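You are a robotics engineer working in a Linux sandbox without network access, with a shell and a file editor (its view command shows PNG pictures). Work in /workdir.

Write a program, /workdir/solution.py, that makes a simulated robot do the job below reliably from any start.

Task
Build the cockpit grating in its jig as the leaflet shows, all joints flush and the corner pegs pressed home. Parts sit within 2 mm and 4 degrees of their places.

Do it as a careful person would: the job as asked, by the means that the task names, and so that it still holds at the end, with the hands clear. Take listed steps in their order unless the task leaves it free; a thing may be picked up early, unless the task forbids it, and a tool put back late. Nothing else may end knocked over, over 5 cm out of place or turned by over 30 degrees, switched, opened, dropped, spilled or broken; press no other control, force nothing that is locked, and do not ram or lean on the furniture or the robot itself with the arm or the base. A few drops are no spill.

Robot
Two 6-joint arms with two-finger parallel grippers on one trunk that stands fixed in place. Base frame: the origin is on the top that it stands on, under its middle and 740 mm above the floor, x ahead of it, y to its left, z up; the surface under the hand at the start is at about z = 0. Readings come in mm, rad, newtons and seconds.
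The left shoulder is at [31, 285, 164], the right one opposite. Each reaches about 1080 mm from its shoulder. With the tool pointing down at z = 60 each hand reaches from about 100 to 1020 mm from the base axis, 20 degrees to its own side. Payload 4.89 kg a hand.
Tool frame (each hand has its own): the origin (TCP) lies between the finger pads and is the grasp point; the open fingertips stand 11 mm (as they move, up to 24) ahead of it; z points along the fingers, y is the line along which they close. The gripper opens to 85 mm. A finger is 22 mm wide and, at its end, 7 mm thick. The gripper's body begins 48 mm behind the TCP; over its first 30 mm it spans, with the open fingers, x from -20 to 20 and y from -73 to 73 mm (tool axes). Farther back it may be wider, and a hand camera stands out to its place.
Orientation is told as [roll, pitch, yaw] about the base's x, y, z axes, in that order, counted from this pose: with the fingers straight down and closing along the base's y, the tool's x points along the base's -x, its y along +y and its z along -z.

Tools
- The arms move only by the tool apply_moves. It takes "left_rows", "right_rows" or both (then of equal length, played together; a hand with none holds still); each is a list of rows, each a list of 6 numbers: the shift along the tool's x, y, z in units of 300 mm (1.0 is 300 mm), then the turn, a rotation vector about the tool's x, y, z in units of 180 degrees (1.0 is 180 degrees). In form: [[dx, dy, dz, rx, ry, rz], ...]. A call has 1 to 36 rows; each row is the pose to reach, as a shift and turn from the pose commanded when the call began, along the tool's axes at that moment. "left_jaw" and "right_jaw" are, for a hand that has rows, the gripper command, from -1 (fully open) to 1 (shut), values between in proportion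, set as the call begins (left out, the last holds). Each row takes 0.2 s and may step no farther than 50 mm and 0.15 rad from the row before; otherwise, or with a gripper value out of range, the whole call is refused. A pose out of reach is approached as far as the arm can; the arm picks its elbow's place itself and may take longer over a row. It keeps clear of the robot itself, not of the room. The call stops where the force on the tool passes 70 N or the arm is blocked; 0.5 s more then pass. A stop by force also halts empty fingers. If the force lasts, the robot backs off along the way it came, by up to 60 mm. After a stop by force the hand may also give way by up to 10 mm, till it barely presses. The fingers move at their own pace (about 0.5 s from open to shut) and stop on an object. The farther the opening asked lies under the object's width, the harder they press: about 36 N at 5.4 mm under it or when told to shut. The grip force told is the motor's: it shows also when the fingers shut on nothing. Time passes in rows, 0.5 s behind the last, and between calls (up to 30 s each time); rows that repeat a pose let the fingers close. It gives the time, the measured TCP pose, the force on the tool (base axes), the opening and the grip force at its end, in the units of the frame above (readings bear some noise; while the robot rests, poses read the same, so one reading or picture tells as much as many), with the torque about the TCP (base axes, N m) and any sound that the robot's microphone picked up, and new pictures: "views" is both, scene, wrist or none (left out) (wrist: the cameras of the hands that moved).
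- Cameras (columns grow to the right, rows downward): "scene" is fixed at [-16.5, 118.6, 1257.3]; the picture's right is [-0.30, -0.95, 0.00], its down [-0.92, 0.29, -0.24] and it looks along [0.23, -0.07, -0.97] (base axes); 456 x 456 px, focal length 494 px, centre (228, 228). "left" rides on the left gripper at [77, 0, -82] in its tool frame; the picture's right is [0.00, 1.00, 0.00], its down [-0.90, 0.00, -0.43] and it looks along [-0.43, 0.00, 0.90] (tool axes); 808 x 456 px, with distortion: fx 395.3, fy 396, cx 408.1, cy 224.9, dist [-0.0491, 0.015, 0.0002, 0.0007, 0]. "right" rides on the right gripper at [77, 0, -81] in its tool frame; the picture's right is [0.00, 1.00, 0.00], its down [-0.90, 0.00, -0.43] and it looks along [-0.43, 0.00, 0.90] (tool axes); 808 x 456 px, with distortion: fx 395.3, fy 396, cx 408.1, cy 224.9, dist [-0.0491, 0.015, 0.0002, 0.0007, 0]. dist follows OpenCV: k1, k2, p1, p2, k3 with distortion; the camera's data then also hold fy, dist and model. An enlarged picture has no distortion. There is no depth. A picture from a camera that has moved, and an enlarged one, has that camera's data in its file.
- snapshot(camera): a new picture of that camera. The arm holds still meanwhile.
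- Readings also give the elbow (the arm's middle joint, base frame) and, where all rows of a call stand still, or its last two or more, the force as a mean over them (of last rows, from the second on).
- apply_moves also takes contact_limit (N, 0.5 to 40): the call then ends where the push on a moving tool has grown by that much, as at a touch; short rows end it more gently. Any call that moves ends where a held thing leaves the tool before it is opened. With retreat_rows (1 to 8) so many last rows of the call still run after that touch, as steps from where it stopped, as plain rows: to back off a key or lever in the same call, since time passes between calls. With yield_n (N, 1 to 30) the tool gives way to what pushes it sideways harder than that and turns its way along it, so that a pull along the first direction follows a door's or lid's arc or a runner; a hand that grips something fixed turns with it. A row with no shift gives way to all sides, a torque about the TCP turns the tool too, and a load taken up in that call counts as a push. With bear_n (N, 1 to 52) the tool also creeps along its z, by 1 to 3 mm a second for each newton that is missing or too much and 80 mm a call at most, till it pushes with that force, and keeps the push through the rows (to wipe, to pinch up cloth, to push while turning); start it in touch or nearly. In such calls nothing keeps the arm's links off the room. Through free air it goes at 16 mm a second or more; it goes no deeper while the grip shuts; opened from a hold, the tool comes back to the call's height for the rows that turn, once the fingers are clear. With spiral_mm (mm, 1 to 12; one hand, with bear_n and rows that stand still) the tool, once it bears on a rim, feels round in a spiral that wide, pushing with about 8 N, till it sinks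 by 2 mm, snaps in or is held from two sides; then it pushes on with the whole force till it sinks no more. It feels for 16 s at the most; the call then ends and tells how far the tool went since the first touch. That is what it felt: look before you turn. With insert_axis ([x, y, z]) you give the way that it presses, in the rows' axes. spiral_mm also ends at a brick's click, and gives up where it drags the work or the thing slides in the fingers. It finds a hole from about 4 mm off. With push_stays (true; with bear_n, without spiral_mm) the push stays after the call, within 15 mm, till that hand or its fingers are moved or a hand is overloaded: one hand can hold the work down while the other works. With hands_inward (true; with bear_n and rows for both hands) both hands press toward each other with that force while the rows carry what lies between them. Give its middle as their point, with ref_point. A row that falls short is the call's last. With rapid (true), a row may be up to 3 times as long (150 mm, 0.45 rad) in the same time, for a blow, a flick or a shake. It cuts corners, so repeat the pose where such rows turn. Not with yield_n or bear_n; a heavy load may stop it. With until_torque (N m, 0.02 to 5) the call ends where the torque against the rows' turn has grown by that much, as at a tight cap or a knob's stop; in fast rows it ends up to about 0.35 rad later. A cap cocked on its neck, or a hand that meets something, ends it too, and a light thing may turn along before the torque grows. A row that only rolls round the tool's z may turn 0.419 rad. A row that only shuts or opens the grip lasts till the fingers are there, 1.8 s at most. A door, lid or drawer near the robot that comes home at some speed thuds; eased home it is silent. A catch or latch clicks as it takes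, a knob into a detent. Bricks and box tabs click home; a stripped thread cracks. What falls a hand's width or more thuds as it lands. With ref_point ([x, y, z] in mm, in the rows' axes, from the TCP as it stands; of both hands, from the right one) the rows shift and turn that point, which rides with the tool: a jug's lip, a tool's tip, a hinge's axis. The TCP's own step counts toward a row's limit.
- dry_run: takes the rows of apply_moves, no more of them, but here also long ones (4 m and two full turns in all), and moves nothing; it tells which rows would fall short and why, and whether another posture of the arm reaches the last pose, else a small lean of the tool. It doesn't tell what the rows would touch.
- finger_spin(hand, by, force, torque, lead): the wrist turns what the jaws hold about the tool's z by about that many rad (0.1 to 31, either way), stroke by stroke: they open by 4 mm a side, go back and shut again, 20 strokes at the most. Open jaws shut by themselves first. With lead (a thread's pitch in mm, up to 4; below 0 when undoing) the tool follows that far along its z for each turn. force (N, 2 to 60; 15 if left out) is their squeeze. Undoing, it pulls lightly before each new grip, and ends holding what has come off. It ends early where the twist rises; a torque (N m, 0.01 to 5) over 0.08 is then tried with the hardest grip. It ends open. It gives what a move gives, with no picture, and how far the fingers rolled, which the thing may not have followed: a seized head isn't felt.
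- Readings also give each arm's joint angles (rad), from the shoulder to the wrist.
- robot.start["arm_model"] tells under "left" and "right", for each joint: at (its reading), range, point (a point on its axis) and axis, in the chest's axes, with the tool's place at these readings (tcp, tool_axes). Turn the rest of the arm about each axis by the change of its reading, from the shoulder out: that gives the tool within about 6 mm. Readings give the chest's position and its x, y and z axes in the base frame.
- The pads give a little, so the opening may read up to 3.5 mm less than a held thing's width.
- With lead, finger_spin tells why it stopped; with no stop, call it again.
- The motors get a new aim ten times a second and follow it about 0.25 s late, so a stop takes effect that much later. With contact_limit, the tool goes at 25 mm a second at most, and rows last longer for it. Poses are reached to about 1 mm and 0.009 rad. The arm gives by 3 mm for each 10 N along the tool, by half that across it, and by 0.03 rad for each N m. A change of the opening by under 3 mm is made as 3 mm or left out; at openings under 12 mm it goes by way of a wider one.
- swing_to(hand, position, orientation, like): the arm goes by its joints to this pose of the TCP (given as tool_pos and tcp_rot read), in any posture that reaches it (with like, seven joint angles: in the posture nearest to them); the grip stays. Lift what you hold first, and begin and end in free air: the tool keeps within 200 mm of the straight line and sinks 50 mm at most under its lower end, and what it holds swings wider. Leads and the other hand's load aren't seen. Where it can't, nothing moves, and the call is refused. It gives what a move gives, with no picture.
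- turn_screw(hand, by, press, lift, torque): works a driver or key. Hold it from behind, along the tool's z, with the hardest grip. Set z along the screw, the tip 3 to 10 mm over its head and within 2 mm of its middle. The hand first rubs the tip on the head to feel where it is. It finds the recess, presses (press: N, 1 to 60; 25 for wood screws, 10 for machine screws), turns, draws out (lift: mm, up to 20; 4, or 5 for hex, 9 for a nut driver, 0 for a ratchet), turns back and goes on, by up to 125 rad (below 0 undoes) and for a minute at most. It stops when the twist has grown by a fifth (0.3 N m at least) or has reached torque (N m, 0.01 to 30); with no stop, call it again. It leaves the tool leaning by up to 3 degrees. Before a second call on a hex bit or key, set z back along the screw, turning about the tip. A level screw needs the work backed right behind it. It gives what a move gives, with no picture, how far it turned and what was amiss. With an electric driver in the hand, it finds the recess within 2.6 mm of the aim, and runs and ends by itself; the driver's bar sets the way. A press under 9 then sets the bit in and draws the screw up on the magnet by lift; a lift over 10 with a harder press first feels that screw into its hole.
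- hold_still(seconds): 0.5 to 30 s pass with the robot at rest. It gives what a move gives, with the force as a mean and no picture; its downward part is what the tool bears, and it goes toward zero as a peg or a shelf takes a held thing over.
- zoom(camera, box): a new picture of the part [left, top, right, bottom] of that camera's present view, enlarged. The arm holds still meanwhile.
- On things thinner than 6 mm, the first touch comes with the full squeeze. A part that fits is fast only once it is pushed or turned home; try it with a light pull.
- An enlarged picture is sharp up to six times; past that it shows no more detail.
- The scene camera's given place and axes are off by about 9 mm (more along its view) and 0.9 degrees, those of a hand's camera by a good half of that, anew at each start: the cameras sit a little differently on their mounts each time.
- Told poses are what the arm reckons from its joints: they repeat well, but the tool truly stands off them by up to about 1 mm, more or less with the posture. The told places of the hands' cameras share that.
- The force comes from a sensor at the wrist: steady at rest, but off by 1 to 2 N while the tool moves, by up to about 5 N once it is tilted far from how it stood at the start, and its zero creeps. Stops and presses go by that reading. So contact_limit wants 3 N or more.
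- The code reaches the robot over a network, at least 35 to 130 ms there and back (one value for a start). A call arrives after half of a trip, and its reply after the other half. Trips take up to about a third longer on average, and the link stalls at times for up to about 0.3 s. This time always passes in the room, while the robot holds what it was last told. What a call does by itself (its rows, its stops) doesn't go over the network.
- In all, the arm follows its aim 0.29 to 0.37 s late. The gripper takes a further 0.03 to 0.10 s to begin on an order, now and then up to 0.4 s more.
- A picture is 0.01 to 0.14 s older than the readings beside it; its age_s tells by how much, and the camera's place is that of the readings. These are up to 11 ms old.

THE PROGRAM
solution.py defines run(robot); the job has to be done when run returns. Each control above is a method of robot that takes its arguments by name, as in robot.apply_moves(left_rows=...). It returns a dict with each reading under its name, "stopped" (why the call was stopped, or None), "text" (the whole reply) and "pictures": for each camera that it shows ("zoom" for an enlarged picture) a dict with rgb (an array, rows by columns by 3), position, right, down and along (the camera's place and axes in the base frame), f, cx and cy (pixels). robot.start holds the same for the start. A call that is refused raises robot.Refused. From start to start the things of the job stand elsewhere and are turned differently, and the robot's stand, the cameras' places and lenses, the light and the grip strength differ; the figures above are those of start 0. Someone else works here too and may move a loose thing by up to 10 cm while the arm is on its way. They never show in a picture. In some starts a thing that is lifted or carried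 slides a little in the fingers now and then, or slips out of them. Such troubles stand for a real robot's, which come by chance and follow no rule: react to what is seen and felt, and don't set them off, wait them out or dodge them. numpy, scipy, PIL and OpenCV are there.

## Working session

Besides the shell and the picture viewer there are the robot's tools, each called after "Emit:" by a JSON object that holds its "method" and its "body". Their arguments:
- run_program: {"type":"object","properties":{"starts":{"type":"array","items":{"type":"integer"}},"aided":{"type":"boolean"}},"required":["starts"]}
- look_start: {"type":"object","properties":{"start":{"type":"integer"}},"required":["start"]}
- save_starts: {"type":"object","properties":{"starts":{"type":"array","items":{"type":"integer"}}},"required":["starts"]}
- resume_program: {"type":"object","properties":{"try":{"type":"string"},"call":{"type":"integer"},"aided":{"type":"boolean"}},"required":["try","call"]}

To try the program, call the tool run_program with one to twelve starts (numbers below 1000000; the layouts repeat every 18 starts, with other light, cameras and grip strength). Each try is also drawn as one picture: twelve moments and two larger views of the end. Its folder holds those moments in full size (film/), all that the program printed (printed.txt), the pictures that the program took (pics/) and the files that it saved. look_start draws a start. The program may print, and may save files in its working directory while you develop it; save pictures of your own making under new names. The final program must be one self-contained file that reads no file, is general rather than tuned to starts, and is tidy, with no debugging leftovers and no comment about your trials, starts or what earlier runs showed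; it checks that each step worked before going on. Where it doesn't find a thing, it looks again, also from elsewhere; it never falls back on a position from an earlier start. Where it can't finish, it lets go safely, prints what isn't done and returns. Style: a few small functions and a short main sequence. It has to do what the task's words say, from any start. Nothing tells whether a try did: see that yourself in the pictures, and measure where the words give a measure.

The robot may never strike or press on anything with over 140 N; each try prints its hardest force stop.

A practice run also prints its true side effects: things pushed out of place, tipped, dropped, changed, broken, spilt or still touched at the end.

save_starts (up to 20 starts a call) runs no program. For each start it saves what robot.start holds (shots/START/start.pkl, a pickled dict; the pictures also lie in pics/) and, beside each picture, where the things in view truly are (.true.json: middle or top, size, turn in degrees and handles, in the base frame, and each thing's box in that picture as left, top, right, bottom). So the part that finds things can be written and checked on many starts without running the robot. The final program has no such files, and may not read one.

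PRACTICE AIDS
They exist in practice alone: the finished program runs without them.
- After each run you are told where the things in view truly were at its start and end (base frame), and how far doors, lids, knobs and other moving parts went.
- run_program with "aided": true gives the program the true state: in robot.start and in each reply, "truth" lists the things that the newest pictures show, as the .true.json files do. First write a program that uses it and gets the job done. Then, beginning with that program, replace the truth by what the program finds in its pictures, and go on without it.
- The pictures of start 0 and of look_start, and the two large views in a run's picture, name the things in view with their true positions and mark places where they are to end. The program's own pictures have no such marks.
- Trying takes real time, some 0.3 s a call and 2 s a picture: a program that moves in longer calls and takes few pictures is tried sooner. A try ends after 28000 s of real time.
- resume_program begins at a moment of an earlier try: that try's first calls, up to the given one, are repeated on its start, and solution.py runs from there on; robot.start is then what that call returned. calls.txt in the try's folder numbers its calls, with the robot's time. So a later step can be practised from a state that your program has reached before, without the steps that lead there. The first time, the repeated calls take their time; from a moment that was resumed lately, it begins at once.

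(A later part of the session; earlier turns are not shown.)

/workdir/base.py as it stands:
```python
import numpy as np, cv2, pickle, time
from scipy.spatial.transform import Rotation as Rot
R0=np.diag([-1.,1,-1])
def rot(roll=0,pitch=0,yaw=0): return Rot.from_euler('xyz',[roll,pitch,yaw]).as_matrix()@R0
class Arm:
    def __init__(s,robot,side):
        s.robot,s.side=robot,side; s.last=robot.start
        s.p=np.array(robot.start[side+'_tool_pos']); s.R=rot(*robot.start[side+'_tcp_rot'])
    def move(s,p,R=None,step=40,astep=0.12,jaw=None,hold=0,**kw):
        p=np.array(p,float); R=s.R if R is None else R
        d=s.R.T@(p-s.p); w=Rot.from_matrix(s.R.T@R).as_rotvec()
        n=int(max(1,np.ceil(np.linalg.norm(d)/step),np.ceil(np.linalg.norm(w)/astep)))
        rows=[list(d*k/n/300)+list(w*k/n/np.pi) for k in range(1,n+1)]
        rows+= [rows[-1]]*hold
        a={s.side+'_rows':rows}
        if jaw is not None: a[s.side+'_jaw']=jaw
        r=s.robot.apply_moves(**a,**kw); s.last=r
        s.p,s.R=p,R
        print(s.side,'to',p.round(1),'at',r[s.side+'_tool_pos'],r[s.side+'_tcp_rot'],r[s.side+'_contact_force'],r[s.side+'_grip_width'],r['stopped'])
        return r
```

View /workdir/tmp/a.png

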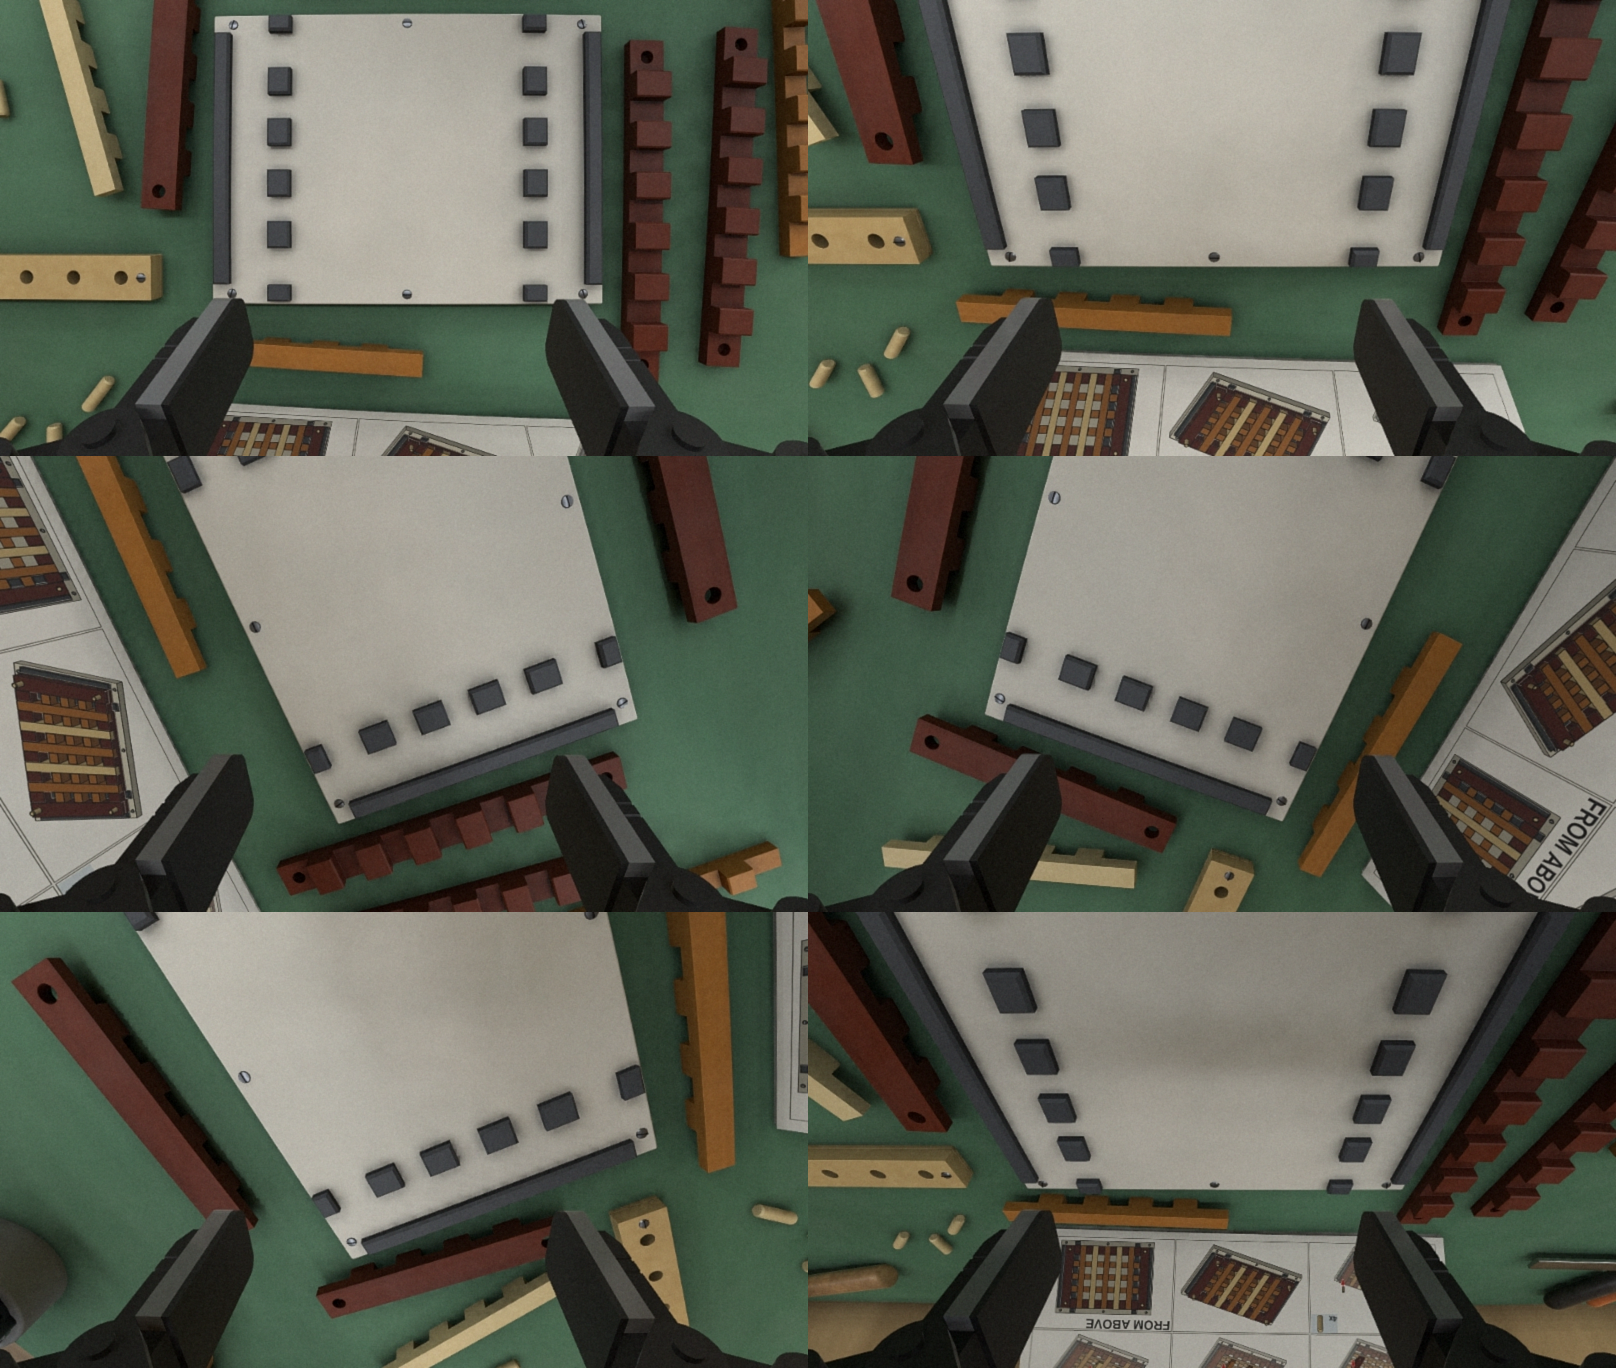

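View /workdir/tmp/b.png

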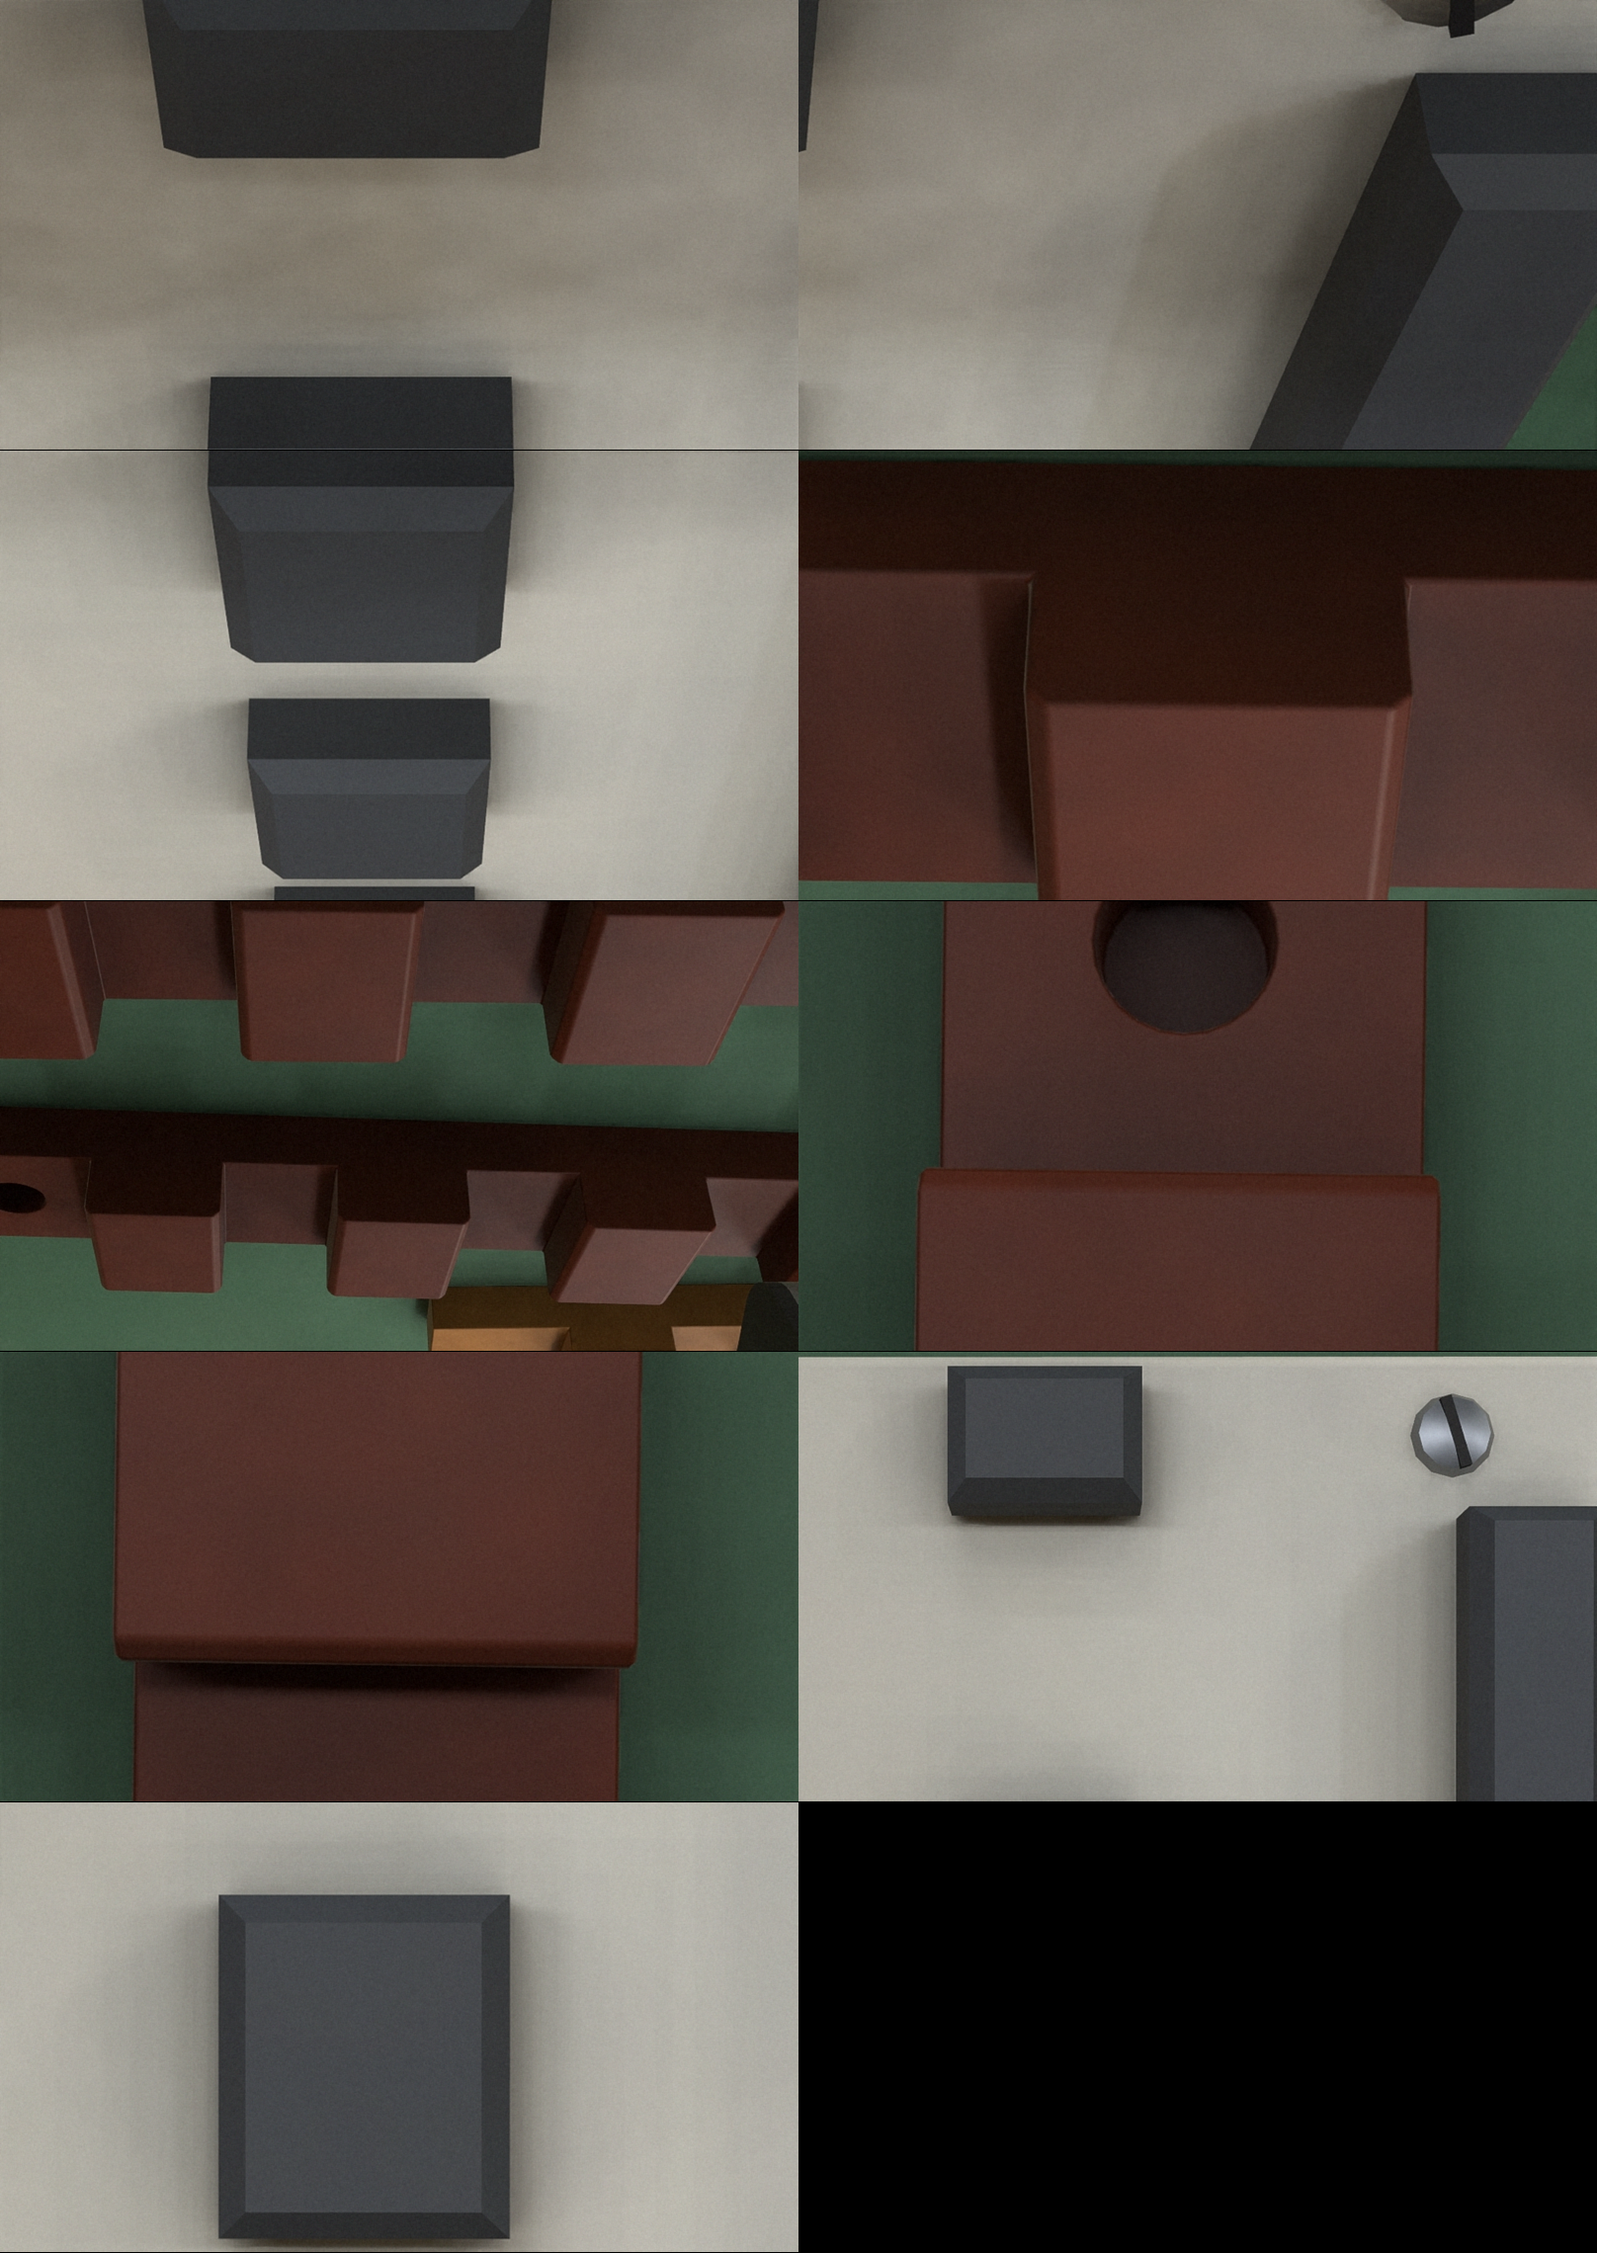

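```bash
cd /workdir; cat > geo.py <<'EOF'
import numpy as np, cv2, pickle
from scipy.spatial.transform import Rotation as Rot
from scipy.ndimage import map_coordinates
from scipy.optimize import least_squares
def T(p=(0,0,0),w=(0,0,0)):
    M=np.eye(4); M[:3,:3]=Rot.from_rotvec(w).as_matrix(); M[:3,3]=p; return M
def ap(M,P): return P@M[:3,:3].T+M[:3,3]
def told(pic):
    M=np.eye(4); M[:3,:3]=Rot.from_matrix(np.c_[pic['right'],pic['down'],pic['along']]).as_matrix(); M[:3,3]=pic['position']; return M
def proj(pic,P):
    x,y=P[:,0]/P[:,2],P[:,1]/P[:,2]
    k1,k2,p1,p2,k3=pic.get('dist',np.zeros(5)); r2=x*x+y*y; g=1+k1*r2+k2*r2*r2+k3*r2**3
    return np.c_[pic['cx']+pic['f']*(x*g+2*p1*x*y+p2*(r2+2*x*x)),pic['cy']+pic.get('fy',pic['f'])*(y*g+p1*(r2+2*y*y)+2*p2*x*y)]
def block(cx,cy,sx,sy,z0,h,c,cz=None):
    cz=c if cz is None else cz
    V=[]
    for z,d in ((z0,0),(z0+h-cz,0),(z0+h,c)):
        V+=[(cx+a*(sx/2-d),cy+b*(sy/2-d),z) for a,b in ((-1,-1),(1,-1),(1,1),(-1,1))]
    return np.array(V)
F=[[3,2,1,0],[8,9,10,11]]+[[o+i,o+(i+1)%4,o+4+(i+1)%4,o+4+i] for o in (0,4) for i in range(4)]
E={}
for k,f in enumerate(F):
    for i in range(4): E.setdefault(tuple(sorted((f[i],f[(i+1)%4]))),[]).append(k)
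def silh(V,eye):
    n=[np.cross(V[f[1]]-V[f[0]],V[f[2]]-V[f[1]]) for f in F]
    fr=[np.dot(n[k],eye-V[f[0]])>0 for k,f in enumerate(F)]
    return [e for e,(a,b) in E.items() if fr[a]!=fr[b]]
EOF
cat > jigfit.py <<'EOF'
from geo import *
o=pickle.load(open('runs/005_start0/out.pkl','rb'))
views=[v[1] for v in o['views'][:7]]+[o['views'][9][1]]
names=['bx','bsx','y1','y2','bsy','y3','osy','h','c','cz','ex','esx','esy','eh','ec','px','py']
G=np.array([100,18,20,60,20.5,106,12,8,1.7,1.7,146,12,198,8,2,152,113.])
def solids(G):
    g=dict(zip(names,G)); S=[]
    for a in (-1,1):
        for b in (-1,1):
            for y,sy in ((g['y1'],g['bsy']),(g['y2'],g['bsy']),(g['y3'],g['osy'])):
                S.append(block(a*g['bx'],b*y,g['bsx'],sy,0,g['h'],g['c'],g['cz']))
    for a in (-1,1): S.append(block(a*g['ex'],0,g['esx'],g['esy'],0,g['eh'],g['ec']))
    S.append(block(0,0,2*g['px'],2*g['py'],-15,15,0.01))
    return np.array(S)
J=T((388,49,15),(0,0,np.pi/2))
C=[np.linalg.inv(told(p))@J for p in views]   # jig in camera
def lin(im): return cv2.GaussianBlur(im.astype(np.float32).mean(2),(0,0),0.5)
ims=[lin(p['rgb']) for p in views]
def measure(p,im,M,S,rad):
    eye=np.linalg.inv(M)[:3,3]; out=[]
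    for k,V in enumerate(S):
        cen=proj(p,ap(M,V.mean(0)[None]))[0]
        for i,j in silh(V,eye):
            L=np.linalg.norm(V[i]-V[j])
            if L<8: continue
            n=int(max(3,L/8))
            for t in np.linspace(0.2,0.8,n) if L<50 else np.linspace(0.05,0.95,n):
                P=ap(M,np.array([V[i]*(1-t)+V[j]*t,V[i]*(1-t-0.01)+V[j]*(t+0.01)]))
                if P[0,2]<20 or abs(P[0,0]/P[0,2])>1.2 or abs(P[0,1]/P[0,2])>0.7: continue
                u=proj(p,P); d=u[1]-u[0]; d/=np.linalg.norm(d); nn=np.array([d[1],-d[0]]); u=u[0]
                if np.dot(nn,u-cen)<0: nn=-nn
                if not(8<u[0]<800 and 8<u[1]<448): continue
                if u[1]>285 and not 262<u[0]<538: continue
                s=np.arange(-rad-2,rad+2.01,0.25)
                pr=np.mean([map_coordinates(im,[u[1]+s*nn[1]+a*d[1],u[0]+s*nn[0]+a*d[0]],order=1) for a in (-1,0,1)],0)
                g=(pr[6:]-pr[:-6])*(1 if k<14 else -1); m=np.argmax(g)
                if g[m]<30 or m<4 or m>len(g)-5: continue
                if k<14 and pr[min(m+10,len(pr)-1)]<110: continue
                w=np.clip(g[m-4:m+5]-0.5*g[m],0,None); e=(w*s[3:-3][m-4:m+5]).sum()/w.sum()
                out.append((k,i,j,t,*(u+e*nn),*nn))
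    return np.array(out)
def res(p,M,S,m):
    k,i,j=m[:,:3].astype(int).T; t=m[:,3:4]
    return ((proj(p,ap(M,S[k,i]*(1-t)+S[k,j]*t))-m[:,4:6])*m[:,6:8]).sum(1)
G0=G.copy()
for it,rad in enumerate([14,10,6,4,3,2,2]):
    S=solids(G); ms=[measure(p,im,M,S,rad) for p,im,M in zip(views,ims,C)]
    free=it>=2
    def f(x):
        g=G+x[:len(G)]*free; S=solids(g); r=[]
        for v,(p,M,m) in enumerate(zip(views,C,ms)):
            y=x[len(G)+1+6*v:][:6]; r.append(res(p,M@T(y[:3],y[3:]/100),S,m)+x[len(G)]*np.where(m[:,0]<14,1,-1))
        return np.r_[np.concatenate(r),(g[3]-g[2]-40)*100,x[:len(G)+1]*0.01]
    s=least_squares(f,np.zeros(len(G)+1+6*len(C)),loss='cauchy',f_scale=rad/8)
    G=G+s.x[:len(G)]*free
    C=[M@T(s.x[len(G)+1+6*v:][:3],s.x[len(G)+4+6*v:][:3]/100) for v,M in enumerate(C)]
    print(rad,[len(m) for m in ms],np.median(abs(s.fun)).round(3),'bias',s.x[len(G)].round(2),dict(zip(names,G.round(2).tolist())))
def he(x):
    X=T(x[:3],x[3:6]/100); Jt=J@T(x[6:9],x[9:12]/100); r=[]
    for p,M in zip(views,C):
        D=np.linalg.inv(Jt)@told(p)@X@M; r.append(np.r_[D[:3,3],Rot.from_matrix(D[:3,:3]).as_rotvec()*200])
    return np.array(r).ravel()
s=least_squares(he,np.zeros(12)); np.set_printoptions(suppress=True,precision=3,linewidth=150)
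print(s.x); print(s.fun.reshape(-1,6)); print(J@T(s.x[6:9],s.x[9:12]/100))
pickle.dump((T(s.x[:3],s.x[3:6]/100),J@T(s.x[6:9],s.x[9:12]/100)),open('tmp/cal0.pkl','wb'))
EOF
python3 jigfit.py
```

```text
14 [287, 153, 114, 113, 113, 144, 103, 74] 0.457 bias -0.29 {'bx': 100.0, 'bsx': 18.0, 'y1': 20.0, 'y2': 60.0, 'bsy': 20.5, 'y3': 106.0, 'osy': 12.0, 'h': 8.0, 'c': 1.7, 'cz': 1.7, 'ex': 146.0, 'esx': 12.0, 'esy': 198.0, 'eh': 8.0, 'ec': 2.0, 'px': 152.0, 'py': 113.0}
10 [236, 142, 119, 105, 130, 115, 103, 69] 0.373 bias -0.37 {'bx': 100.0, 'bsx': 18.0, 'y1': 20.0, 'y2': 60.0, 'bsy': 20.5, 'y3': 106.0, 'osy': 12.0, 'h': 8.0, 'c': 1.7, 'cz': 1.7, 'ex': 146.0, 'esx': 12.0, 'esy': 198.0, 'eh': 8.0, 'ec': 2.0, 'px': 152.0, 'py': 113.0}
6 [236, 139, 119, 106, 130, 112, 100, 66] 0.068 bias 0.05 {'bx': 99.85, 'bsx': 17.93, 'y1': 19.94, 'y2': 59.94, 'bsy': 21.29, 'y3': 105.45, 'osy': 12.41, 'h': 6.62, 'c': 1.51, 'cz': 1.75, 'ex': 145.4, 'esx': 12.29, 'esy': 197.57, 'eh': 6.71, 'ec': 1.7, 'px': 154.28, 'py': 114.32}
4 [236, 144, 119, 108, 129, 112, 99, 70] 0.065 bias 0.05 {'bx': 99.89, 'bsx': 17.9, 'y1': 19.95, 'y2': 59.95, 'bsy': 21.24, 'y3': 105.51, 'osy': 12.41, 'h': 6.54, 'c': 1.25, 'cz': 1.55, 'ex': 145.51, 'esx': 12.38, 'esy': 197.79, 'eh': 6.96, 'ec': 2.06, 'px': 154.41, 'py': 114.4}
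3 [235, 144, 118, 108, 128, 115, 98, 69] 0.062 bias 0.01 {'bx': 99.9, 'bsx': 17.9, 'y1': 19.96, 'y2': 59.96, 'bsy': 21.25, 'y3': 105.52, 'osy': 12.38, 'h': 6.65, 'c': 1.43, 'cz': 1.53, 'ex': 145.54, 'esx': 12.34, 'esy': 197.86, 'eh': 6.95, 'ec': 1.99, 'px': 154.39, 'py': 114.41}
2 [233, 144, 119, 108, 128, 113, 98, 67] 0.061 bias 0.0 {'bx': 99.92, 'bsx': 17.92, 'y1': 19.97, 'y2': 59.97, 'bsy': 21.25, 'y3': 105.57, 'osy': 12.36, 'h': 6.6, 'c': 1.24, 'cz': 1.5, 'ex': 145.58, 'esx': 12.37, 'esy': 197.97, 'eh': 7.15, 'ec': 2.25, 'px': 154.41, 'py': 114.43}
2 [232, 144, 118, 108, 128, 109, 97, 67] 0.06 bias -0.0 {'bx': 99.93, 'bsx': 17.93, 'y1': 19.98, 'y2': 59.98, 'bsy': 21.25, 'y3': 105.57, 'osy': 12.36, 'h': 6.61, 'c': 1.27, 'cz': 1.52, 'ex': 145.58, 'esx': 12.37, 'esy': 197.99, 'eh': 7.14, 'ec': 2.26, 'px': 154.41, 'py': 114.44}
[ 3.037  2.282  5.227  0.326 -0.212 -0.057  1.539 -6.128  0.181  0.2   -0.169 -0.202]
[[ 0.002  0.085  0.18  -0.228  0.077  0.111]
 [ 0.142  0.115  0.07   0.279  0.068  0.05 ]
 [ 0.178  0.058  0.2   -0.059 -0.003  0.015]
 [-0.022 -0.017  0.056  0.212  0.068 -0.007]
 [-0.086  0.098  0.107  0.014  0.032  0.036]
 [ 0.048 -0.129 -0.262  0.139  0.056 -0.129]
 [-0.308 -0.101 -0.303 -0.046  0.008  0.027]
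 [ 0.045 -0.111 -0.048 -0.311 -0.306 -0.103]]
[[  0.002  -1.      0.002 394.128]
 [  1.      0.002  -0.002  50.539]
 [  0.002   0.002   1.     15.181]
 [  0.      0.      0.      1.   ]]
```

```bash
cd /workdir; cat base.py > solution.py; cat >> solution.py <<'EOF'
def run(robot):
    L=Arm(robot,'left'); Rr=Arm(robot,'right')
    t=time.time()
    Rr.move([400,-450,300])
    L.move([395,49,100],rot(0,0,1.57),hold=2)
    L.move([395,49,70],hold=2)
    for i in range(1,6): L.move([395+0.3*i,49,70],hold=1)
    for i in range(4,-2,-1): L.move([395+0.3*i,49,70],hold=1)
    for i in range(1,6): L.move([394.7,49+0.3*i,70],hold=1)
    for i in range(4,-2,-1): L.move([394.7,49+0.3*i,70],hold=1)
    for i in range(1,8): L.move([394.7,48.7,70-3*i],hold=1)
    for i in range(1,4): L.move([394.7,48.7,49+3*i],hold=1)
    r=robot.hold_still(seconds=2); print(r['left_tool_pos'],r['left_tcp_rot'])
    for i in range(1,5): L.move([394.7,48.7,58],rot(0,0,1.57+0.002*i),hold=1)
    for i in range(3,-2,-1): L.move([394.7,48.7,58],rot(0,0,1.57+0.002*i),hold=1)
    r=robot.dry_run(left_rows=[[0,0,-0.3,0,0,0],[0,-1.2,-0.3,0,0,0],[0,-1.5,-0.3,0,0,0]]); print(r)
    r=robot.dry_run(left_rows=[[0,0,-0.3,0,0,0],[1.5,0,-0.3,0,0,0]]); print(r)
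    r=robot.dry_run(left_rows=[[0,0,-0.3,0,0,0]]); print(r)
    r=robot.dry_run(left_rows=[[0,0,-0.3,0,0,-0.7]]); print(r)
    print(time.time()-t)
EOF
```

```text
(no output)
```

Emit:
{"method": "run_program", "body": {"starts": [0]}}

```text
start 0: the program ran to its end; ended at 58 s after 49 calls; force stops 0; side effects: none; picture: runs/006_start0/film.png
truly, at the start (base frame, mm): long frame rail middle [436.0, 243.0, 10.0], turned -1.0 degrees; long frame rail middle [424.0, 316.0, 10.0], turned 177.0 degrees; long batten middle [334.0, 369.0, 10.0], turned 2.0 degrees; long batten middle [365.0, 440.0, 10.0], turned 5.0 degrees; short frame rail middle [217.0, 53.0, 10.0], turned -89.0 degrees; short frame rail middle [336.0, -141.0, 10.0], turned -3.0 degrees; short batten middle [551.0, -37.0, 10.0], turned 87.0 degrees; ash batten middle [327.0, -219.0, 10.0], turned 17.0 degrees; short batten middle [96.0, -146.0, 10.0], turned 53.0 degrees; ash batten middle [259.0, -442.0, 10.0], turned 39.0 degrees; short batten middle [449.0, -441.0, 10.0], turned 37.0 degrees; corner peg middle [341.0, -296.0, 5.0], turned 104.0 degrees; corner peg middle [589.0, -209.0, 5.0], turned 51.0 degrees; corner peg middle [632.0, -248.0, 5.0], turned -88.0 degrees; corner peg middle [625.0, -289.0, 5.0], turned -132.0 degrees; leaflet middle [699.0, 74.0, 133.0], turned -93.0 degrees
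truly, at the end (base frame, mm): long frame rail middle [436.0, 243.0, 10.0], turned -1.0 degrees; long frame rail middle [424.0, 316.0, 10.0], turned 177.0 degrees; long batten middle [334.0, 369.0, 10.0], turned 2.0 degrees; long batten middle [365.0, 440.0, 10.0], turned 5.0 degrees; long batten middle [274.0, 573.0, 10.0], turned -144.0 degrees; short frame rail middle [217.0, 53.0, 10.0], turned -89.0 degrees; short frame rail middle [336.0, -141.0, 10.0], turned -3.0 degrees; short batten middle [551.0, -37.0, 10.0], turned 87.0 degrees; ash batten middle [327.0, -219.0, 10.0], turned 17.0 degrees; short batten middle [96.0, -146.0, 10.0], turned 53.0 degrees; ash batten middle [259.0, -442.0, 10.0], turned 39.0 degrees; short batten middle [449.0, -441.0, 10.0], turned 37.0 degrees; corner peg middle [341.0, -296.0, 5.0], turned 104.0 degrees; corner peg middle [589.0, -209.0, 5.0], turned 51.0 degrees; corner peg middle [632.0, -248.0, 5.0], turned -88.0 degrees; corner peg middle [625.0, -289.0, 5.0], turned -132.0 degrees
.002, 0.002, 1.571] [-0.4, 0.2, 0.5] 85.3 None
left to [394.7  48.7  49. ] at [394.3, 48.7, 49.0] [0.002, 0.002, 1.571] [-0.1, 0.2, 0.0] 85.3 None
left to [394.7  48.7  52. ] at [394.3, 48.8, 52.2] [0.002, 0.002, 1.571] [0.7, -0.3, -0.3] 85.3 None
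left to [394.7  48.7  55. ] at [394.1, 48.9, 55.3] [0.002, 0.002, 1.571] [0.2, 0.1, -0.6] 85.3 None
left to [394.7  48.7  58. ] at [394.4, 48.9, 58.3] [0.002, 0.003, 1.571] [0.3, 0.3, -0.4] 85.3 None
[394.4, 48.9, 58.2] [0.002, 0.002, 1.571]
left to [394.7  48.7  58. ] at [394.4, 48.9, 58.2] [0.002, 0.002, 1.571] [0.0, 0.0, -0.4] 85.3 None
left to [394.7  48.7  58. ] at [394.4, 48.9, 58.2] [0.002, 0.002, 1.571] [0.4, 0.3, -0.8] 85.3 None
left to [394.7  48.7  58. ] at [394.4, 48.9, 58.2] [0.002, 0.002, 1.571] [0.2, 0.2, -0.4] 85.3 None
left to [394.7  48.7  58. ] at [394.4, 48.9, 58.1] [0.002, 0.002, 1.58] [-0.2, 0.1, -0.5] 85.3 None
left to [394.7  48.7  58. ] at [394.4, 48.9, 58.2] [0.002, 0.002, 1.58] [-0.2, 0.3, -0.5] 85.3 None
left to [394.7  48.7  58. ] at [394.4, 48.9, 58.2] [0.002, 0.002, 1.58] [0.1, 0.2, -0.5] 85.3 None
left to [394.7  48.7  58. ] at [394.4, 48.9, 58.1] [0.001, 0.002, 1.571] [-0.2, 0.4, -0.5] 85.3 None
left to [394.7  48.7  58. ] at [394.4, 48.9, 58.1] [0.001, 0.002, 1.571] [-0.2, 0.3, -0.7] 85.3 None
left to [394.7  48.7  58. ] at [394.4, 48.9, 58.1] [0.001, 0.002, 1.571] [0.1, 0.2, -0.4] 85.3 None
{'stopped': None, 'text': 'every row is in reach', 'every row is in reach': '', 'pictures': {}}
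{'stopped': None, 'text': 'left hand would fall short: row 2 (row 2: the arm would meet the other arm; short by 66.0 mm and 0.0 rad; no clear posture reaches the last pose from here; it does with the tool turned by [0.0, -0.524, 0.0] rad about the base axes)', 'left hand would fall short': 'row 2 (row 2: the arm would meet the other arm; short by 66.0 mm and 0.0 rad; no clear posture reaches the last pose from here; it does with the tool turned by [0.0, -0.524, 0.0] rad about the base axes)', 'pictures': {}}
{'stopped': None, 'text': 'every row is in reach', 'every row is in reach': '', 'pictures': {}}
{'stopped': None, 'text': 'left hand would fall short: row 1 (row 1: joint 6 at its end (1 is at the shoulder); short by 52.0 mm and 1.274 rad; another posture of the arm reaches the last pose)', 'left hand would fall short': 'row 1 (row 1: joint 6 at its end (1 is at the shoulder); short by 52.0 mm and 1.274 rad; another posture of the arm reaches the last pose)', 'pictures': {}}
14.124879360198975
```

```bash
cd /workdir; cat runs/006_start0/printed.txt | cut -c1-900
```

```text
right to [ 400. -450.  300.] at [399.4, -449.2, 299.1] [0.005, -0.002, 0.0] [0.5, 0.0, -0.1] 85.3 None
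left to [395.  49. 100.] at [394.7, 49.0, 99.9] [0.002, 0.002, 1.571] [0.3, -0.1, 0.1] 85.3 None
left to [395.  49.  70.] at [395.1, 48.8, 69.8] [0.002, 0.002, 1.571] [0.1, 0.2, 0.4] 85.3 None
left to [395.3  49.   70. ] at [395.1, 48.8, 69.9] [0.002, 0.002, 1.571] [0.1, 0.2, 0.0] 85.3 None
left to [395.6  49.   70. ] at [395.1, 48.8, 69.9] [0.002, 0.002, 1.571] [-0.1, 0.0, 0.2] 85.3 None
left to [395.9  49.   70. ] at [395.1, 48.8, 69.9] [0.002, 0.002, 1.571] [0.0, 0.0, 0.1] 85.3 None
left to [396.2  49.   70. ] at [396.2, 49.4, 69.9] [0.002, 0.002, 1.571] [0.1, -0.3, 0.5] 85.3 None
left to [396.5  49.   70. ] at [396.2, 49.4, 69.9] [0.002, 0.002, 1.571] [-0.3, -0.3, 0.2] 85.3 None
left to [396.2  49.   70. ] at [396.2, 49.4, 69.9] [0.002, 0.002, 1.571] [0.2, 0.1, 0.3] 85.3 None
left to [395.9  49.   70. ] at [396.2, 49.4, 69.9] [0.002, 0.002, 1.571] [0.1, -0.1, -0.1] 85.3 None
left to [395.6  49.   70. ] at [395.1, 48.7, 69.8] [0.002, 0.002, 1.571] [0.2, 0.1, 0.2] 85.3 None
left to [395.3  49.   70. ] at [395.1, 48.7, 69.8] [0.002, 0.002, 1.571] [-0.1, 0.2, 0.0] 85.3 None
left to [395.  49.  70.] at [395.1, 48.7, 69.8] [0.002, 0.002, 1.571] [-0.1, -0.2, 0.0] 85.3 None
left to [394.7  49.   70. ] at [395.1, 48.7, 69.8] [0.002, 0.002, 1.571] [0.1, 0.1, 0.2] 85.3 None
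left to [394.7  49.3  70. ] at [394.1, 49.1, 69.4] [0.002, 0.002, 1.571] [0.0, 0.1, 0.0] 85.3 None
left to [394.7  49.6  70. ] at [394.1, 49.1, 69.4] [0.002, 0.002, 1.571] [0.1, 0.0, 0.1] 85.3 None
left to [394.7  49.9  70. ] at [394.4, 50.0, 70.7] [0.002, 0.002, 1.571] [0.4, -0.2, 0.1] 85.3 None
left to [394.7  50.2  70. ] at [394.4, 49.9, 70.6] [0.002, 0.002, 1.571] [0.0, -0.2, 0.1] 85.3 None
left to [394.7  50.5  70. ] at [394.4, 49.9, 70.6] [0.002, 0.002, 1.571] [0.3, -0.2, -0.1] 85.3 None
left to [394.7  50.2  70. ] at [394.4, 50.0, 70.6] [0.002, 0.002, 1.571] [0.4, -0.2, -0.1] 85.3 None
left to [394.7  49.9  70. ] at [394.4, 49.9, 70.6] [0.002, 0.002, 1.571] [0.2, 0.0, 0.2] 85.3 None
left to [394.7  49.6  70. ] at [394.4, 49.9, 70.6] [0.002, 0.002, 1.571] [0.4, -0.1, 0.1] 85.3 None
left to [394.7  49.3  70. ] at [394.4, 49.9, 70.6] [0.002, 0.002, 1.571] [0.0, -0.2, 0.1] 85.3 None
left to [394.7  49.   70. ] at [394.0, 49.1, 70.5] [0.002, 0.002, 1.571] [-0.2, 0.0, 0.1] 85.3 None
left to [394.7  48.7  70. ] at [394.0, 49.1, 70.5] [0.002, 0.002, 1.571] [0.3, 0.0, 0.3] 85.3 None
left to [394.7  48.7  67. ] at [394.0, 49.1, 67.3] [0.002, 0.002, 1.571] [0.0, 0.0, 0.2] 85.3 None
left to [394.7  48.7  64. ] at [394.2, 48.7, 64.4] [0.002, 0.002, 1.571] [-0.1, 0.1, 0.2] 85.3 None
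left to [394.7  48.7  61. ] at [394.2, 49.1, 61.3] [0.002, 0.003, 1.571] [0.3, 0.0, 0.5] 85.3 None
left to [394.7  48.7  58. ] at [394.1, 49.1, 58.1] [0.002, 0.002, 1.571] [0.1, 0.0, 0.3] 85.3 None
left to [394.7  48.7  55. ] at [394.4, 49.0, 55.2] [0.002, 0.002, 1.571] [-0.4, 0.5, 0.3] 85.3 None
left to [394.7  48.7  52. ] at [394.2, 49.1, 52.0] [0.002, 0.002, 1.571] [-0.4, 0.2, 0.5] 85.3 None
left to [394.7  48.7  49. ] at [394.3, 48.7, 49.0] [0.002, 0.002, 1.571] [-0.1, 0.2, 0.0] 85.3 None
left to [394.7  48.7  52. ] at [394.3, 48.8, 52.2] [0.002, 0.002, 1.571] [0.7, -0.3, -0.3] 85.3 None
left to [394.7  48.7  55. ] at [394.1, 48.9, 55.3] [0.002, 0.002, 1.571] [0.2, 0.1, -0.6] 85.3 None
left to [394.7  48.7  58. ] at [394.4, 48.9, 58.3] [0.002, 0.003, 1.571] [0.3, 0.3, -0.4] 85.3 None
[394.4, 48.9, 58.2] [0.002, 0.002, 1.571]
left to [394.7  48.7  58. ] at [394.4, 48.9, 58.2] [0.002, 0.002, 1.571] [0.0, 0.0, -0.4] 85.3 None
left to [394.7  48.7  58. ] at [394.4, 48.9, 58.2] [0.002, 0.002, 1.571] [0.4, 0.3, -0.8] 85.3 None
left to [394.7  48.7  58. ] at [394.4, 48.9, 58.2] [0.002, 0.002, 1.571] [0.2, 0.2, -0.4] 85.3 None
left to [394.7  48.7  58. ] at [394.4, 48.9, 58.1] [0.002, 0.002, 1.58] [-0.2, 0.1, -0.5] 85.3 None
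left to [394.7  48.7  58. ] at [394.4, 48.9, 58.2] [0.002, 0.002, 1.58] [-0.2, 0.3, -0.5] 85.3 None
left to [394.7  48.7  58. ] at [394.4, 48.9, 58.2] [0.002, 0.002, 1.58] [0.1, 0.2, -0.5] 85.3 None
left to [394.7  48.7  58. ] at [394.4, 48.9, 58.1] [0.001, 0.002, 1.571] [-0.2, 0.4, -0.5] 85.3 None
left to [394.7  48.7  58. ] at [394.4, 48.9, 58.1] [0.001, 0.002, 1.571] [-0.2, 0.3, -0.7] 85.3 None
left to [394.7  48.7  58. ] at [394.4, 48.9, 58.1] [0.001, 0.002, 1.571] [0.1, 0.2, -0.4] 85.3 None
{'stopped': None, 'text': 'every row is in reach', 'every row is in reach': '', 'pictures': {}}
{'stopped': None, 'text': 'left hand would fall short: row 2 (row 2: the arm would meet the other arm; short by 66.0 mm and 0.0 rad; no clear posture reaches the last pose from here; it does with the tool turned by [0.0, -0.524, 0.0] rad about the base axes)', 'left hand would fall short': 'row 2 (row 2: the arm would meet the other arm; short by 66.0 mm and 0.0 rad; no clear posture reaches the last pose from here; it does with the tool turned by [0.0, -0.524, 0.0] rad about the base axes)', 'pictures': {}}
{'stopped': None, 'text': 'every row is in reach', 'every row is in reach': '', 'pictures': {}}
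{'stopped': None, 'text': 'left hand would fall short: row 1 (row 1: joint 6 at its end (1 is at the shoulder); short by 52.0 mm and 1.274 rad; another posture of the arm reaches the last pose)', 'left hand would fall short': 'row 1 (row 1: joint 6 at its end (1 is at the shoulder); short by 52.0 mm and 1.274 rad; another posture of the arm reaches the last pose)', 'pictures': {}}
14.124879360198975
```

Emit:
{"method": "save_starts", "body": {"starts": [100,101,102,103,104,105,106,107,108,109,110,111,112,113,114,115,116,117,118,119]}}

```text
shots/100: start.pkl, pics/000_scene.true.json, pics/000_right.true.json, pics/000_left.true.json
shots/101: start.pkl, pics/000_scene.true.json, pics/000_right.true.json, pics/000_left.true.json
shots/102: start.pkl, pics/000_scene.true.json, pics/000_right.true.json, pics/000_left.true.json
shots/103: start.pkl, pics/000_scene.true.json, pics/000_right.true.json, pics/000_left.true.json
shots/104: start.pkl, pics/000_scene.true.json, pics/000_right.true.json, pics/000_left.true.json
shots/105: start.pkl, pics/000_scene.true.json, pics/000_right.true.json, pics/000_left.true.json
shots/106: start.pkl, pics/000_scene.true.json, pics/000_right.true.json, pics/000_left.true.json
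shots/107: start.pkl, pics/000_scene.true.json, pics/000_right.true.json, pics/000_left.true.json
shots/108: start.pkl, pics/000_scene.true.json, pics/000_right.true.json, pics/000_left.true.json
shots/109: start.pkl, pics/000_scene.true.json, pics/000_right.true.json, pics/000_left.true.json
shots/110: start.pkl, pics/000_scene.true.json, pics/000_right.true.json, pics/000_left.true.json
shots/111: start.pkl, pics/000_scene.true.json, pics/000_right.true.json, pics/000_left.true.json
shots/112: start.pkl, pics/000_scene.true.json, pics/000_right.true.json, pics/000_left.true.json
shots/113: start.pkl, pics/000_scene.true.json, pics/000_right.true.json, pics/000_left.true.json
shots/114: start.pkl, pics/000_scene.true.json, pics/000_right.true.json, pics/000_left.true.json
shots/115: start.pkl, pics/000_scene.true.json, pics/000_right.true.json, pics/000_left.true.json
shots/116: start.pkl, pics/000_scene.true.json, pics/000_right.true.json, pics/000_left.true.json
shots/117: start.pkl, pics/000_scene.true.json, pics/000_right.true.json, pics/000_left.true.json
shots/118: start.pkl, pics/000_scene.true.json, pics/000_right.true.json, pics/000_left.true.json
shots/119: start.pkl, pics/000_scene.true.json, pics/000_right.true.json, pics/000_left.true.json
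```

Emit:
{"method": "save_starts", "body": {"starts": [200,201,202,203,204,205,206,207,208,209,210,211,212,213,214,215,216,217,218,219]}}

```text
shots/200: start.pkl, pics/000_scene.true.json, pics/000_right.true.json, pics/000_left.true.json
shots/201: start.pkl, pics/000_scene.true.json, pics/000_right.true.json, pics/000_left.true.json
shots/202: start.pkl, pics/000_scene.true.json, pics/000_right.true.json, pics/000_left.true.json
shots/203: start.pkl, pics/000_scene.true.json, pics/000_right.true.json, pics/000_left.true.json
shots/204: start.pkl, pics/000_scene.true.json, pics/000_right.true.json, pics/000_left.true.json
shots/205: start.pkl, pics/000_scene.true.json, pics/000_right.true.json, pics/000_left.true.json
shots/206: start.pkl, pics/000_scene.true.json, pics/000_right.true.json, pics/000_left.true.json
shots/207: start.pkl, pics/000_scene.true.json, pics/000_right.true.json, pics/000_left.true.json
shots/208: start.pkl, pics/000_scene.true.json, pics/000_right.true.json, pics/000_left.true.json
shots/209: start.pkl, pics/000_scene.true.json, pics/000_right.true.json, pics/000_left.true.json
shots/210: start.pkl, pics/000_scene.true.json, pics/000_right.true.json, pics/000_left.true.json
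shots/211: start.pkl, pics/000_scene.true.json, pics/000_right.true.json, pics/000_left.true.json
shots/212: start.pkl, pics/000_scene.true.json, pics/000_right.true.json, pics/000_left.true.json
shots/213: start.pkl, pics/000_scene.true.json, pics/000_right.true.json, pics/000_left.true.json
shots/214: start.pkl, pics/000_scene.true.json, pics/000_right.true.json, pics/000_left.true.json
shots/215: start.pkl, pics/000_scene.true.json, pics/000_right.true.json, pics/000_left.true.json
shots/216: start.pkl, pics/000_scene.true.json, pics/000_right.true.json, pics/000_left.true.json
shots/217: start.pkl, pics/000_scene.true.json, pics/000_right.true.json, pics/000_left.true.json
shots/218: start.pkl, pics/000_scene.true.json, pics/000_right.true.json, pics/000_left.true.json
shots/219: start.pkl, pics/000_scene.true.json, pics/000_right.true.json, pics/000_left.true.json
```

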